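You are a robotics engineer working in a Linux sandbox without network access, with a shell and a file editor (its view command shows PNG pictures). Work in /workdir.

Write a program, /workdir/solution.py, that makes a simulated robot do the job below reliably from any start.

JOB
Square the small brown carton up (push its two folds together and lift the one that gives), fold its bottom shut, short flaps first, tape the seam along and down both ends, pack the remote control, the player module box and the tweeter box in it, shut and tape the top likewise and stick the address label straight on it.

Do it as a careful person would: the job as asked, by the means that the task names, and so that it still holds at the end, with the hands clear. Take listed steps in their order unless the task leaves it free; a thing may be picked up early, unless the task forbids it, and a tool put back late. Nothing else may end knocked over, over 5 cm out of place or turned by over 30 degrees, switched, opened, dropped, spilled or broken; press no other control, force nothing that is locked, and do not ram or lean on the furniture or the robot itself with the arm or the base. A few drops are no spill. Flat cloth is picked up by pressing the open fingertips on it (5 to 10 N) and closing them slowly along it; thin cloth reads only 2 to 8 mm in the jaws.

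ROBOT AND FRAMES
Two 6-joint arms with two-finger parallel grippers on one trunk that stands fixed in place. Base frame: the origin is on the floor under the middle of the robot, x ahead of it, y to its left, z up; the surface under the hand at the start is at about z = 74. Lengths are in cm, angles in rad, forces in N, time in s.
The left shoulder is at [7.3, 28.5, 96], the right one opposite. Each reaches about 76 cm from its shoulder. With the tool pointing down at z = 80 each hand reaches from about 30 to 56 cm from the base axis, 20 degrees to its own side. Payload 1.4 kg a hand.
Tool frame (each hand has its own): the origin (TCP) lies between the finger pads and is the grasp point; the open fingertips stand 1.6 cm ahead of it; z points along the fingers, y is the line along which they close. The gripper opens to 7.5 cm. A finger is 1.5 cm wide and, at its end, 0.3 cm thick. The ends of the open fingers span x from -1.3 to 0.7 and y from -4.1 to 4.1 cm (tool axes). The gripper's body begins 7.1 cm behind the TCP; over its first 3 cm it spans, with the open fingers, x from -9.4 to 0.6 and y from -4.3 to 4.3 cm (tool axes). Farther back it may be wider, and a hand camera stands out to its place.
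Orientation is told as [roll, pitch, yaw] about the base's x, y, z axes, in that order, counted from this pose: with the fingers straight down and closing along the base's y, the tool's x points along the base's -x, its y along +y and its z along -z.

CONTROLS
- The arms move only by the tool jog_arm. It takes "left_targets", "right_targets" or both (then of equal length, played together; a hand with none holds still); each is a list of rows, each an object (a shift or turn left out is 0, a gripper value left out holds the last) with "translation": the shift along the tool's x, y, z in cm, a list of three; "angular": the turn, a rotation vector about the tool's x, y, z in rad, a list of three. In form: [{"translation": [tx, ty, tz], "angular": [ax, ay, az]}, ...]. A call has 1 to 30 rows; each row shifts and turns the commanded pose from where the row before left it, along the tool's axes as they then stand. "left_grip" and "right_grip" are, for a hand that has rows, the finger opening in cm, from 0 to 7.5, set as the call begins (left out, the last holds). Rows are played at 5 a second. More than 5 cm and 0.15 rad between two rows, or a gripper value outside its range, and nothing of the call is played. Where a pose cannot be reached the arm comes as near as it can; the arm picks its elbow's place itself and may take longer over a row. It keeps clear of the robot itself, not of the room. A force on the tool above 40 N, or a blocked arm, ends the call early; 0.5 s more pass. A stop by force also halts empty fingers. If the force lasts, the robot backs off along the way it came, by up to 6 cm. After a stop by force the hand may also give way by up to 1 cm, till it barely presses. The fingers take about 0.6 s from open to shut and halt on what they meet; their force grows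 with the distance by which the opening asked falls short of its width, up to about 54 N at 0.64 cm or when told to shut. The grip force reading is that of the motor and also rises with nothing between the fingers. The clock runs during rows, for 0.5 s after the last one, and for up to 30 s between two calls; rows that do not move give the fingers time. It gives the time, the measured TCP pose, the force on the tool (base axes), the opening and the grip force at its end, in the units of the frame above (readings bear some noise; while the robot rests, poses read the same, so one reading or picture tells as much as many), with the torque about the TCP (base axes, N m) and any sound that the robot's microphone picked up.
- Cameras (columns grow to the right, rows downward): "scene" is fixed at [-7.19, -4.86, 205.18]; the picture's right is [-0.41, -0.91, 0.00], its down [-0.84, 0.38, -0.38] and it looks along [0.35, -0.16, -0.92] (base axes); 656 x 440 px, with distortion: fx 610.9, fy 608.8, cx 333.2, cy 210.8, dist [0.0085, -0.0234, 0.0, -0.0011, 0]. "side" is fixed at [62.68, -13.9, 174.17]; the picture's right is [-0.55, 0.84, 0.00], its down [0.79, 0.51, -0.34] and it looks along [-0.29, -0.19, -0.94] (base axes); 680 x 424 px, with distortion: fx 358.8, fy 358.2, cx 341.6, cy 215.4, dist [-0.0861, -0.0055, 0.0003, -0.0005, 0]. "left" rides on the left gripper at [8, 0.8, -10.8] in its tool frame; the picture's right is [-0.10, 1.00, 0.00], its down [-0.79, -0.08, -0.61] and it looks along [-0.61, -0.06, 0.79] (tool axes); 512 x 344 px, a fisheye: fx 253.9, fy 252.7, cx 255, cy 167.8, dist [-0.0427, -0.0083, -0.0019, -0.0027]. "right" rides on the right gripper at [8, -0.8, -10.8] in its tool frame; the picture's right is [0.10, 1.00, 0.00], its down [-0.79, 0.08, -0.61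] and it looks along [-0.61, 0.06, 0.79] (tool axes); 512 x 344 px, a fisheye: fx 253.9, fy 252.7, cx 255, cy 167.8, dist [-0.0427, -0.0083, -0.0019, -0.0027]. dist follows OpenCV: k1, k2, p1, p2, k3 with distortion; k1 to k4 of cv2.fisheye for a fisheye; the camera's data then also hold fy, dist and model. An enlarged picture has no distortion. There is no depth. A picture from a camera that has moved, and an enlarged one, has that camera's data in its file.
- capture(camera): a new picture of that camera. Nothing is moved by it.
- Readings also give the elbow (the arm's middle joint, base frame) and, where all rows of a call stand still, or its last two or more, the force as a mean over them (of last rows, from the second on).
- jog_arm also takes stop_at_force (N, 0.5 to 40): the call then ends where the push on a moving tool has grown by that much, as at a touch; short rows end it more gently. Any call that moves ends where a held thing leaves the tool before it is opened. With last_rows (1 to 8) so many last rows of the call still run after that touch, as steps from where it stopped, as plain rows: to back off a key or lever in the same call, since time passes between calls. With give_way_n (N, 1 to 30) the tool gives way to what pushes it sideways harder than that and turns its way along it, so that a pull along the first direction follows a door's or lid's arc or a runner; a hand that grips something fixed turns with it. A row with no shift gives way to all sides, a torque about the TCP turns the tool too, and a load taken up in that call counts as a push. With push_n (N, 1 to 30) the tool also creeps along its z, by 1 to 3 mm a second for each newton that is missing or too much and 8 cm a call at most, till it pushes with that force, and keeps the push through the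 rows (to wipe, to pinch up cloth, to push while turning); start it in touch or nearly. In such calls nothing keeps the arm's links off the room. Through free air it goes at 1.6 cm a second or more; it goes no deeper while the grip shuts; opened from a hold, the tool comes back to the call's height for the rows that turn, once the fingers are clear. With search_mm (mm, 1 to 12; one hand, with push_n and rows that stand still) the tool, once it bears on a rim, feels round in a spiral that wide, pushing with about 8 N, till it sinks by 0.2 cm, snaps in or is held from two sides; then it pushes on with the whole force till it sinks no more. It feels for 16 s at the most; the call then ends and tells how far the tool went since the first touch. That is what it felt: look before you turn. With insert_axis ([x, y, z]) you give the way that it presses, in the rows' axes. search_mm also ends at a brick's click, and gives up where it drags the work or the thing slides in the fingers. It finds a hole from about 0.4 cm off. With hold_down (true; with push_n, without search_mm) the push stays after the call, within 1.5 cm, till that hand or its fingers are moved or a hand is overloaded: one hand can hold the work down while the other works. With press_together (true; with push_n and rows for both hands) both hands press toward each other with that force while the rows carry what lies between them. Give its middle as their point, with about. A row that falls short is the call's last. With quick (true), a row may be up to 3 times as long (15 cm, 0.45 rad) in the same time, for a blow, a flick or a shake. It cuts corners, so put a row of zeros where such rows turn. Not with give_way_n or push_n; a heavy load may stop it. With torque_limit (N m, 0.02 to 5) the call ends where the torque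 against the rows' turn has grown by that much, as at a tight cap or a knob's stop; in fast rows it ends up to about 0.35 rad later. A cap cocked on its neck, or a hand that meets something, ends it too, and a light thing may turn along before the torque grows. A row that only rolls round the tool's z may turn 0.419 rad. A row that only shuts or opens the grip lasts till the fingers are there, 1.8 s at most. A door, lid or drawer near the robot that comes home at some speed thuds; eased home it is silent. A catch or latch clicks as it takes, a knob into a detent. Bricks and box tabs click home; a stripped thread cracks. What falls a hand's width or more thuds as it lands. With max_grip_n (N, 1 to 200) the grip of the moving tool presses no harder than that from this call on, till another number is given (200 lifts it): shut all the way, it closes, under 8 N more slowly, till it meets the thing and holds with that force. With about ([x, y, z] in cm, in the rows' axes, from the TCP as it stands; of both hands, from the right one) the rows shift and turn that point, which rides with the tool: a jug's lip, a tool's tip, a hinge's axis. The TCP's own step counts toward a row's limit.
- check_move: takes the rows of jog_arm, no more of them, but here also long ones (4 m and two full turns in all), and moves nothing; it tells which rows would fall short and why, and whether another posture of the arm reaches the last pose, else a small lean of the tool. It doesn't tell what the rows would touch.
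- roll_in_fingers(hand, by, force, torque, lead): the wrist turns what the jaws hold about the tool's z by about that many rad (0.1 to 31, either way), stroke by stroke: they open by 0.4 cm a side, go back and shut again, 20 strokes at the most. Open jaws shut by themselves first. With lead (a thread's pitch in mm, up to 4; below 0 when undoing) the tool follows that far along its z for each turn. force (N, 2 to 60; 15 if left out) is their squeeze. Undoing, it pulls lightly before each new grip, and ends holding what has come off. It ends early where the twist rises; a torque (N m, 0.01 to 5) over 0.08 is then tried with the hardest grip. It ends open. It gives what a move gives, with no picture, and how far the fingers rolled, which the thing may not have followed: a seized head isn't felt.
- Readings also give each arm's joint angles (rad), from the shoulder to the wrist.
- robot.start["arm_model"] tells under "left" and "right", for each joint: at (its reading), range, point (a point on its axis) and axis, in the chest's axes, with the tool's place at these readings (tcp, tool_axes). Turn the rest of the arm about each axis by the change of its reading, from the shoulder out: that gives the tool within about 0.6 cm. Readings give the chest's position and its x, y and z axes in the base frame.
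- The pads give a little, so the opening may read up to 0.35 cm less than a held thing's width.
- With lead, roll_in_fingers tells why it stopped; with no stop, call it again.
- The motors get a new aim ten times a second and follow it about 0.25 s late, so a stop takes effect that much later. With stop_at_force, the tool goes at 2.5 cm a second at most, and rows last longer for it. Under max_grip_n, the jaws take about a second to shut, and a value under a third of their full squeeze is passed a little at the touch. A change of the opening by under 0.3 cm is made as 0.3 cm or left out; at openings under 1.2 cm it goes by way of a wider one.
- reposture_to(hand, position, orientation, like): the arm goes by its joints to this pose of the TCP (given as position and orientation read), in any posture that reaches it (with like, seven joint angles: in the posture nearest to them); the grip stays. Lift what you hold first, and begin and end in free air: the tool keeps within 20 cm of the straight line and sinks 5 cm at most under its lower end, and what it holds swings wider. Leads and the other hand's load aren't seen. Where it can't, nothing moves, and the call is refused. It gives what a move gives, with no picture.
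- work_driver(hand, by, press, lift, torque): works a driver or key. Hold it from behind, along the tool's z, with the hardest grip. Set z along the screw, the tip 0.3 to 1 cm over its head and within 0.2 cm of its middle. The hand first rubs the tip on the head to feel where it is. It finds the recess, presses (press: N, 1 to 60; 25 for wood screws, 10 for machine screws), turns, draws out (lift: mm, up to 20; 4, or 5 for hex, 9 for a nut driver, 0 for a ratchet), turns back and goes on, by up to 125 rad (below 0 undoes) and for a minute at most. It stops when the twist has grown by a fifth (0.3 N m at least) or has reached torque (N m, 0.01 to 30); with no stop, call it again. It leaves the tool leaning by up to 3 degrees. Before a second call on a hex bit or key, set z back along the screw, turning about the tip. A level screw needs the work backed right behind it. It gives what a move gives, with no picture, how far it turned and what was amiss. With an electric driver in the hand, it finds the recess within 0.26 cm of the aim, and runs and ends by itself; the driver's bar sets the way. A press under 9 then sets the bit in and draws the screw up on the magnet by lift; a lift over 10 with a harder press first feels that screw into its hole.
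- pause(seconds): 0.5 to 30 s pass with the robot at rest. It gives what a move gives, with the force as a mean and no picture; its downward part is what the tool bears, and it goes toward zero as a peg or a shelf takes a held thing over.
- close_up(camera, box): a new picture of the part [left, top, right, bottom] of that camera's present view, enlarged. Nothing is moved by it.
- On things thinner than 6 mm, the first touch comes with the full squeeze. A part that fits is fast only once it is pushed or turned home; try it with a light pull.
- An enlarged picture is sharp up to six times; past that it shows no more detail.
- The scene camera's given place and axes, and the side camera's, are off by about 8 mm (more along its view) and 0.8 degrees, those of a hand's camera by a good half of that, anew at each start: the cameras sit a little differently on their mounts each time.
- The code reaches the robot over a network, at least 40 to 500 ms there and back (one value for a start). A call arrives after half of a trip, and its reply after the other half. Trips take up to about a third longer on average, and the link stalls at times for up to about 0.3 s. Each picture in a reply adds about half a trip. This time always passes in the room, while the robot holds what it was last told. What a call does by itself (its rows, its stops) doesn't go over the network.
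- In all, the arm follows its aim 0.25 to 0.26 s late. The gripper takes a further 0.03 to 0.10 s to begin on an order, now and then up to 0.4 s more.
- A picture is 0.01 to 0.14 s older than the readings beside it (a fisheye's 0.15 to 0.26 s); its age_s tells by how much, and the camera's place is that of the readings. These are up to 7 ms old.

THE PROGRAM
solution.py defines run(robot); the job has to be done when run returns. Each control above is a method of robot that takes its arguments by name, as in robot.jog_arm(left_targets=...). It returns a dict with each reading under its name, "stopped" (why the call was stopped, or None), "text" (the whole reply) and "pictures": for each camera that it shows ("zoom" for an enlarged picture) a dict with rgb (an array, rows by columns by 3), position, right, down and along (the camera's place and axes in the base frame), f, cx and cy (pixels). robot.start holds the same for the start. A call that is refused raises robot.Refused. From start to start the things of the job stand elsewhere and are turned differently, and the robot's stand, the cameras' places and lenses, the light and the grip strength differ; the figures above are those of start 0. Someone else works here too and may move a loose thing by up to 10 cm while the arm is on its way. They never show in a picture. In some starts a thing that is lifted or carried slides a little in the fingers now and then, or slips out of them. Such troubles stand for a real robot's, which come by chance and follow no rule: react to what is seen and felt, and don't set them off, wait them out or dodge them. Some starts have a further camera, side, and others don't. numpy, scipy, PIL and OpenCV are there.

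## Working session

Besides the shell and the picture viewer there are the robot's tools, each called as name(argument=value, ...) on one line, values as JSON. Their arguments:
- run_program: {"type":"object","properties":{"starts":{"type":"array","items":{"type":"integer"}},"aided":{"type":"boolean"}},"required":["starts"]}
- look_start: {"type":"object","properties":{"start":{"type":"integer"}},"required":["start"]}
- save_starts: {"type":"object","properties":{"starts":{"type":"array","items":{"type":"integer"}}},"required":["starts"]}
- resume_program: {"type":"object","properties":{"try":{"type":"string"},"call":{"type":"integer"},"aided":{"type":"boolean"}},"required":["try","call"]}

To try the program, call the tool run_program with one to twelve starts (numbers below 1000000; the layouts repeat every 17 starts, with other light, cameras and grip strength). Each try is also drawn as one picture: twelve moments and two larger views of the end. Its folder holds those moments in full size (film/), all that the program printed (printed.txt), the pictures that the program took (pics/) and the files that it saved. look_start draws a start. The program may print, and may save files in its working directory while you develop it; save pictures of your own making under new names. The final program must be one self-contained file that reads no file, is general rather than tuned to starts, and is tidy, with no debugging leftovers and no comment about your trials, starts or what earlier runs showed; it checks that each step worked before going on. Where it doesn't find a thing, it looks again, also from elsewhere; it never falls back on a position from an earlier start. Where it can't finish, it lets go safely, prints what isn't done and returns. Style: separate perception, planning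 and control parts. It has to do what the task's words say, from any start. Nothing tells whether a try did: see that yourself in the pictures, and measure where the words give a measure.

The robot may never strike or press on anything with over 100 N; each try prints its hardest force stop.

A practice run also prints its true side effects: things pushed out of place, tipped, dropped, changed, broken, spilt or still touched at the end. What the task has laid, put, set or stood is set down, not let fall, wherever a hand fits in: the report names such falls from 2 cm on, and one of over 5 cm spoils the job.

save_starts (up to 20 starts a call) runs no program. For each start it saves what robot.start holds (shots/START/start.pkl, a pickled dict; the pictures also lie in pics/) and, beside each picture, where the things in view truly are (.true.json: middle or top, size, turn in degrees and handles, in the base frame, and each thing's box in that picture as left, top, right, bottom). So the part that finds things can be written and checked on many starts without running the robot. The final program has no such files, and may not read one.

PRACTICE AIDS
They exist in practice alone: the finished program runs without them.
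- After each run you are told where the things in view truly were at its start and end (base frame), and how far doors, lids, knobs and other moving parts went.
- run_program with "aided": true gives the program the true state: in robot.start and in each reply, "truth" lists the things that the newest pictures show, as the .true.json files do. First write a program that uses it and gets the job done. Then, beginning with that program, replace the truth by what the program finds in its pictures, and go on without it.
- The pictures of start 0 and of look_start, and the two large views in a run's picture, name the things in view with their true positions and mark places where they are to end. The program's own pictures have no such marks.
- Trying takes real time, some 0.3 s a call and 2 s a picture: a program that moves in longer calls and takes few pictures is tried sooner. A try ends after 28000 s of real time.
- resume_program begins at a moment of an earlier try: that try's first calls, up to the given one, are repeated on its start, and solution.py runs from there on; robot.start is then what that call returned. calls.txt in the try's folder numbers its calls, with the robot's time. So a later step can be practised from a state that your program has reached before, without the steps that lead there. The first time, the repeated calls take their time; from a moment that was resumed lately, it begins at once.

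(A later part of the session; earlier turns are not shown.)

```bash
cd /workdir; wc -l src/*.py; cat solution.py
```

```text
   165 src/a_geometry.py
   304 src/b_models.py
   155 src/c1_pictures.py
   113 src/c2_search.py
   192 src/c3_fit.py
    65 src/c4_eyes.py
   192 src/c5_things.py
   190 src/d1_planning.py
   478 src/d2_plans.py
   167 src/d3_places.py
   212 src/e_control.py
   217 src/f_work.py
    34 src/g1_survey.py
    78 src/g2_things.py
   169 src/g3_carton.py
   152 src/g4_tape.py
    94 src/g5_pack.py
    56 src/h_run.py
  3033 total
import sys; sys.path.insert(0,'/workdir/dev')
from harness import *
G.abort=False; G.patience=6; G.tight=1.
def run(robot): auto(robot,'seal3')
```

```bash
cd /workdir; cat src/c2_search.py src/c5_things.py
```

```text
# =============================================================================
# Perception: searching the table for things by their colours and shapes
# =============================================================================

MAP_X, MAP_Y = span(-20, 100, 1), span(-100, 60, 1)
MAP = vec(MAP_X[:, None], MAP_Y, TABLE_Z)


class Overview:
    """Pictures merged into maps of 1 cm cells, as seen from straight above."""

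    def __init__(self, pictures, obstacles=Boxes()):
        self.pictures, self.obstacles = pictures, obstacles
        self.layers = {}

    def layer(self, height):
        """Each picture's colours at a height above the table, and where it shows any."""
        if height not in self.layers:
            points = MAP + height * Z
            self.layers[height] = (np.array([pick(p.colours, p.project(points)) for p in self.pictures]),
                                   np.array([p.shows(points, self.obstacles) for p in self.pictures]))
        return self.layers[height]

    def evidence(self, kind, height):
        """From -1 to 1: whether this colour is seen at this height; 0 where nothing is seen."""
        colours, shown = self.layer(height)
        return np.float32(((2 * likeness(colours, kind) - 1) * shown).sum(0) / (shown.sum(0) + .2))

    def match(self, pattern, yaws, allowed=True):
        """Where a pattern fits best, as x, y and yaw, and how well, from -1 to 1.

        A pattern is a list of patches: colour, height, points in the plane, weight.
        """
        maps = [self.evidence(kind, height) for kind, height, _, _ in pattern]
        reach = int(max(norm(points).max() for _, _, points, _ in pattern)) + 1
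        scores = np.zeros((len(yaws),) + MAP.shape[:2], np.float32)
        for score, yaw in zip(scores, yaws):
            for evidence, (_, _, points, weight) in zip(maps, pattern):
                kernel = np.zeros((2 * reach + 1,) * 2, np.float32)
                cells = np.rint(rotate(turn(Z, yaw), points)).astype(int) + reach
                np.add.at(kernel, (cells[:, 0], cells[:, 1]), weight / len(points))
                score += cv2.filter2D(evidence, -1, kernel, borderType=cv2.BORDER_CONSTANT)
        scores = np.where(allowed, scores / sum(abs(patch[3]) for patch in pattern), -1)
        turned, row, column = peak(scores)
        return np.array([MAP_X[row], MAP_Y[column], yaws[turned]]), scores.max()

    def table(self):
        """The table's near left corner, with x along its near edge, and its depth."""
        colours, shown = self.layer(0)
        brown = ndimage.binary_opening(((likeness(colours, 'brown') > .5) & shown).any(0), np.ones((3, 3)))
        votes = np.where(brown, 1., -.8 * shown.any(0)).ravel()
        best = -np.inf, None, None
        for yaw in np.radians(span(-165, -60, 1.5)):
            along, deep = np.rint(rotate(turn(Z, -yaw), MAP)).reshape(-1, 3).T[:2].astype(int) + 150
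            cells = np.bincount(along * 300 + deep, votes, 300 * 300).reshape(300, 300)
            sums = cells[::-1].cumsum(0)[::-1].cumsum(1)
            gains = sums - np.minimum.accumulate(sums, 1)
            left, back = peak(gains)
            if gains.max() > best[0]:
                front = np.argmin(sums[left, :back + 1])
                best = gains.max(), on_table(0, 0, yaw) @ shift(left - 150.5, front - 149.5), back - front
        return best[1:]


def patch(length, width, middle=vec()):
    """Points that fill a rectangle."""
    return vec(*grid(span(.25, length - .25, .5) - length / 2, span(.25, width - .25, .5) - width / 2)) + middle


def rim(length, width, middle=vec(), breadth=2.):
    """Points that surround a rectangle."""
    points = patch(length + 2 * breadth, width + 2 * breadth)
    return points[np.any(np.abs(points[:, :2]) > [length / 2 + .3, width / 2 + .3], 1)] + middle


def ring(inner, outer, middle):
    points = patch(2 * outer, 2 * outer)
    return points[(norm(points) > inner) & (norm(points) < outer)] + middle * [1, 1, 0]


def goods_pattern(name):
    (length, width, height), colour = GOODS[name]
    return [(colour, round(height), patch(length, width), 1), (colour, round(height), rim(length, width), -1)]


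def carton_pattern(carton):
    if carton.shear < .2:
        return [('card', 1, patch(34, 23.6), 1), ('card', 1, rim(34, 23.6, breadth=3), -.7)]
    points = apply(inverse(carton.foot), carton.boxes().rim_points())
    (length, width, top), middle = np.ptp(points, axis=0), (points.min(0) + points.max(0)) * [.5, .5, 0]
    return [('card', height, points, weight) for height in (1, round(top / 2), round(top) - 1)
            for points, weight in ((patch(length - 2, width - 2, middle), 1), (rim(length + 2, width + 2, middle, 3), -1))]


def gun_pattern(rest):
    """The red handle with the table beside it, and the roll and the roller, which hide the table."""
    pose, handle = rest @ GUN_LYING, vec(span(-14.5, -6, .5), HANDLE_Y, -.55)
    beside = np.concatenate([apply(pose, handle) + aside for aside in (3.5 * Y, -3.5 * Y)] + [apply(pose, handle[:4] - 3.5 * X)])
    parts = (('red', apply(pose, handle), 1.2), ('red', beside, -.6), ('brown', apply(pose, ring(3.5, 4.7, HUB)), -.8),
             ('brown', apply(pose, ROLLER + vec(*grid([-2, -1, 0], [0], [-1, 0, 1]))), -.4))
    return [(kind, height, points[level] * [1, 1, 0], weight * level.mean()) for kind, points, weight in parts
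            for height in (1, 3, 5, 7, 9, 11, 13, 15) if (level := abs(points[:, 2] - height) <= 1).any()]


LABEL_PATTERN = [('white', LABEL_Z, patch(*LABEL[:2]), 1), ('white', LABEL_Z, rim(*LABEL[:2]), -.5),
                 ('dark', LABEL_Z, np.concatenate([patch(10, 2, vec(3.5, 4.5)), patch(10, 2, vec(3.5, -4.5)),
                                                   patch(3, 7, vec(7))]), 1)]
LEAFLET_PATTERN = ([('white', z, patch(42, 1, vec(0, z * np.tan(LEAFLET_LEAN))), .5) for z in (1, 12, 24)]
                   + [('white', z, np.concatenate([patch(3, 1, vec(x, z * np.tan(LEAFLET_LEAN))) for x in (-23, 23)]), -.1)
                      for z in (1, 12, 24)]
                   + [('brown', 0, patch(42, 2, vec(0, -2)), .4)])


# =============================================================================
# Perception: recognising the things
# =============================================================================

def gun_shape(pose):
    """The red parts of the gun: its hub and its handle."""
    hub = Boxes(pose @ at(HUB) @ turn(Z, np.arange(6) * np.pi / 6), [[2 * HUB_RADIUS, 1.9, .1]] * 6)
    return hub + Boxes(pose @ shift(-8.95, HANDLE_Y, -.55), [12.9, HANDLE_WIDTH, 2.8])


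def screens(name, foot):
    """The parts of a thing that may hide its coloured ones: the gun's roll and side plate."""
    return Boxes(foot @ GUN_LYING @ at([[3.7, .8, -.3], [2, -2, -2.7]]), [[9, 9, 4.6], [14, 5, .2]]) if name == GUN else Boxes()


# For each thing: its pattern in each way of resting, its colour, and its boxes of that colour as a function of its place.
LOOKS = {'leaflet': ([LEAFLET_PATTERN], 'white', lambda foot: standing(foot @ turn(X, -LEAFLET_LEAN), LEAFLET)),
         GUN: (list(map(gun_pattern, RESTS)), 'red', lambda foot: gun_shape(foot @ GUN_LYING)),
         'label': ([LABEL_PATTERN], 'white', lambda foot: standing(foot @ shift(z=LABEL_Z), LABEL)),
         **{name: ([goods_pattern(name)], colour, partial(standing, size=size)) for name, (size, colour) in GOODS.items()}}
ALL_YAWS = np.arange(48) * np.pi / 24


def find_table(world, pictures):
    """Find the table with the walls along it, and roughly the leaflet that stands at its back."""
    world.table, world.depth = Overview(pictures).table()
    along, deep, _ = np.moveaxis(apply(inverse(world.table), MAP), -1, 0)
    place, score = Overview(pictures).match(LEAFLET_PATTERN, heading(world.table) + span(-.25, .25, .05),
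                                            (deep > 25) & (deep < 56) & (along > 20))
    if score > .15:
        world.places['leaflet'] = on_table(*place)
        world.table, world.depth = Overview(pictures, bulk('leaflet', world.places['leaflet'])).table()


def find_clutter(world, pictures):
    """Boxes over whatever else lies on the table."""
    obstacles = world.obstacles()
    odd = (Overview(pictures, obstacles).evidence('brown', 1) < -.4) & (world.inset(MAP) > 4) & ((obstacles + TRUNK).gap(MAP) > 8)
    cells = [(MAP[rows, columns][0, 0], MAP[rows, columns][-1, -1])
             for rows, columns in ndimage.find_objects(ndimage.label(ndimage.binary_opening(odd, np.ones((2, 2))))[0])]
    return Boxes([at((low + high) / 2 + 2 * Z) for low, high in cells], [high - low + [2, 2, 4] for low, high in cells])


def search(world, name, pattern, yaws, pictures):
    """Where on the table a thing is likeliest, or None."""
    obstacles = world.obstacles(name)
    place, score = Overview(pictures, obstacles).match(pattern, yaws, (world.inset(MAP) > 1) & (obstacles.gap(MAP + Z) > 1))
    return on_table(*place) if score > .2 else None


def recognise(world, name, pictures, calibration, anywhere=False):
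    """Fit a thing's outline near its last place, or anywhere on the table, and note where it is. Tells whether it was found."""
    if name == 'carton':
        carton, estimate = find_carton(world, [world.carton], pictures, calibration, anywhere)
        if estimate.support > .35:
            world.carton, calibration.errors = carton, estimate.errors
        return estimate.support > .35
    pattern, colour, shape = LOOKS[name]
    guess, doubt = (search(world, name, pattern, ALL_YAWS, pictures), 2) if anywhere else (world.places[name], 1.3)
    if guess is None:
        return False
    estimate = fit(Model(lambda *place: shape(on_table(*place)), colour), pictures,
                   Estimate.guess(calibration, planar(guess), [doubt, doubt, doubt / 9]), world.obstacles(name))
    if estimate.support > .35:
        world.places[name], calibration.errors = on_table(*estimate.values), estimate.errors
    return estimate.support > .35


def find_carton(world, states, pictures, calibration, anywhere=False):
    """The best fit to the pictures among these states of the carton, near their places or anywhere on the table."""
    def best(fits):
        return max(fits, key=lambda found: found[1].support)

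    def from_afar(carton):
        return fit_carton(world, fit_carton(world, carton, pictures, calibration, 3)[0], pictures, calibration)

    if not anywhere:
        near = best(fit_carton(world, state, pictures, calibration) for state in states)
        return near if near[1].support > .48 else best([near, *map(from_afar, states)])
    trials = list(states)
    for state in states:
        flat = state.shear < .2
        guess = search(world, 'carton', carton_pattern(state), state.yaw + (span(-1.2, 1.2, .05) if flat else span(-.7, .7, .1)), pictures)
        if guess is not None:
            trials += [replace(state.placed(guess), yaw=yaw) for yaw in [heading(guess), *([] if flat else state.yaw + span(-.35, .35, .35))]]
    return best(map(from_afar, trials))


def fit_carton(world, carton, pictures, calibration, doubt=1.3):
    """The carton as the pictures show it, near what is expected, and the estimate of its place, shear and flaps."""
    def varied(x, y, yaw, shear, *flaps):
        return replace(carton, x=x, y=y, yaw=yaw, shear=shear, flaps=flaps)

    flat = carton.shear < .1
    doubts = [doubt, doubt, doubt / 14, .005 if flat else .02 if max(carton.flaps) > 1.4 else .1]
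    doubts += [.003 if flat else .015 + .12 * abs(np.sin(2 * angle)) for angle in carton.flaps]
    prior = Estimate.guess(calibration, [*planar(carton.foot), carton.shear, *carton.flaps], doubts)
    estimate = fit(Model(lambda *values: varied(*values).boxes(), 'card', 0 if flat else .3), pictures, prior, world.obstacles('carton'))
    return varied(*estimate.values), estimate


def tape_at(spots, carton, pictures):
    """At which of these poses on the carton there is tape. It is redder than the card beside it."""
    def contrast(picture, spot):
        strips = [apply(spot, vec(*grid([-.5, 0, .5], np.outer([-1, 1], aside).ravel()), .1)) for aside in ([.7, 1.3], [3.4, 4])]
        shown = [picture.shows(points, carton.boxes()) for points in strips]
        if min(map(sum, shown)) < 6 or unit(apply(inverse(spot), origin(picture.pose)))[2] < .2:
            return 0
        middle, beside = (pick(picture.colours, picture.project(points[some])) @ [1, -2, 0] for points, some in zip(strips, shown))
        return np.median(middle) - np.median(beside)

    return [max(contrast(picture, spot) for picture in pictures) > .055 for spot in spots]


def shows_tape(carton, pictures):
    """Whether tape runs up the right end wall and along the seam past its middle."""
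    wall = carton.top @ shift(LENGTH / 2 + CARD) @ turn(Y, QUARTER)
    return all(tape_at([*wall @ shift([3.9, 1.6]), *carton.top @ shift([8.8, 5.9, 3, 0])], carton, pictures))


def read_flaps(world, pictures):
    """The carton with its upper flaps at the angles that the pictures bear out best; if in doubt, the expected ones."""
    carton, obstacles, angles = world.carton, world.obstacles('carton'), QUARTER - span(0, 1.9, .1)

    def evidence(boxes):
        outlines = [Outline(picture, Model(None, 'card', 1.), boxes, obstacles) for picture in pictures]
        return sum(((strengths * np.exp(-offsets ** 2 / 12)).max(1) - .25).sum()
                   for offsets, strengths in (outline.edges(6) for outline in outlines if len(outline.pixels) > 4))

    shut = carton.folded(dict(enumerate(SHUT)))
    if carton.is_shut and sum(tape_at(shut.top @ shift(span(-8.8, 8.8, 2.9)), shut, pictures)) > 1:
        return shut
    for flap in (NEAR, FAR, RIGHT_END, LEFT_END):
        trials = np.r_[carton.flaps[flap], angles]
        scores = [evidence(carton.folded({flap: angle}).boxes()) for angle in trials] - 2 * (trials != trials[0])
        carton = carton.folded({flap: trials[np.argmax(scores - np.minimum(30 * abs(trials - trials[0]), 12))]})
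    return carton


def shows_packed(carton, name, pictures):
    """Whether a good part of a thing's colour shows inside the open carton."""
    points = apply(carton.foot, patch(LENGTH - 1, WIDTH - 1, 3 * Z))
    return any(likeness(pick(picture.colours, picture.project(points[picture.shows(points, carton.boxes())])), GOODS[name][1]).sum() > 36
               for picture in pictures)


def fit_label(world, expected, droop, pictures, calibration):
    """The label's pose near an expected one, or None. It hangs down from its free end by about this droop, which is left out."""
    def varied(along, across, yaw, pitch=0.):
        return expected @ shift(-LABEL_HOLD) @ turn(Z, yaw) @ turn(Y, pitch) @ shift(LABEL_HOLD + along, across)

    for picture in pictures:
        picture.loads = {}
    estimate = fit(Model(lambda *values: standing(varied(*values), LABEL), 'white'), pictures,
                   Estimate.guess(calibration, [0, 0, 0, droop], [1.2, 1.2, .15, .01 + droop / 3]), world.obstacles('carton', 'label'))
    return varied(*estimate.values[:3]) if estimate.support > .35 else None


def calibrate(world, calibration, pictures):
    """Learn the errors of arms and cameras from many views of the flat carton. Tells whether enough of them agree."""
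    model = Model(lambda x, y, yaw: Carton(x, y, yaw, shear=FLAT).boxes(), 'card')
    obstacles, agreeing = world.obstacles('carton'), []
    prior = estimate = Estimate.guess(calibration, planar(world.carton.foot), [2, 2, .1])
    for picture in pictures:
        better = fit(model, [picture], estimate, obstacles)
        if better.support > .4:
            estimate = better
            agreeing.append(picture)
    if any(sum(picture.camera == hand for picture in agreeing) < .7 * sum(picture.camera == hand for picture in pictures) for hand in HANDS):
        return False
    estimate = fit(model, agreeing, prior, obstacles, estimate.mean)
    calibration.errors = calibration.surveyed = estimate.errors
    calibration.certainty = leading(estimate.certainty, ERRORS)
    world.carton = Carton(*estimate.values, shear=FLAT)
    return True


def fit_held(name, held, picture, calibration):
    """Where a thing has slid to between the jaws, as the pose of its foot in the tool's frame."""
    tool = Calibration(calibration.surveyed).arm(picture.camera).pose(picture.joints[picture.camera])
    _, colour, shape = LOOKS[name]

    def slid(x, z, angle):
        return shift(x, 0, z) @ turn(Y, angle) @ held

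    picture.loads = {}
    near, far = (fit(Model(lambda *slip: shape(tool @ slid(*slip)), colour), [picture], Estimate.guess(calibration, np.zeros(3), doubt))
                 for doubt in ([.4, .4, .06], [2, 2.5, .2]))
    best = far if far.support > near.support + .15 else near
    return slid(*best.values) if best.support > .4 else held
```

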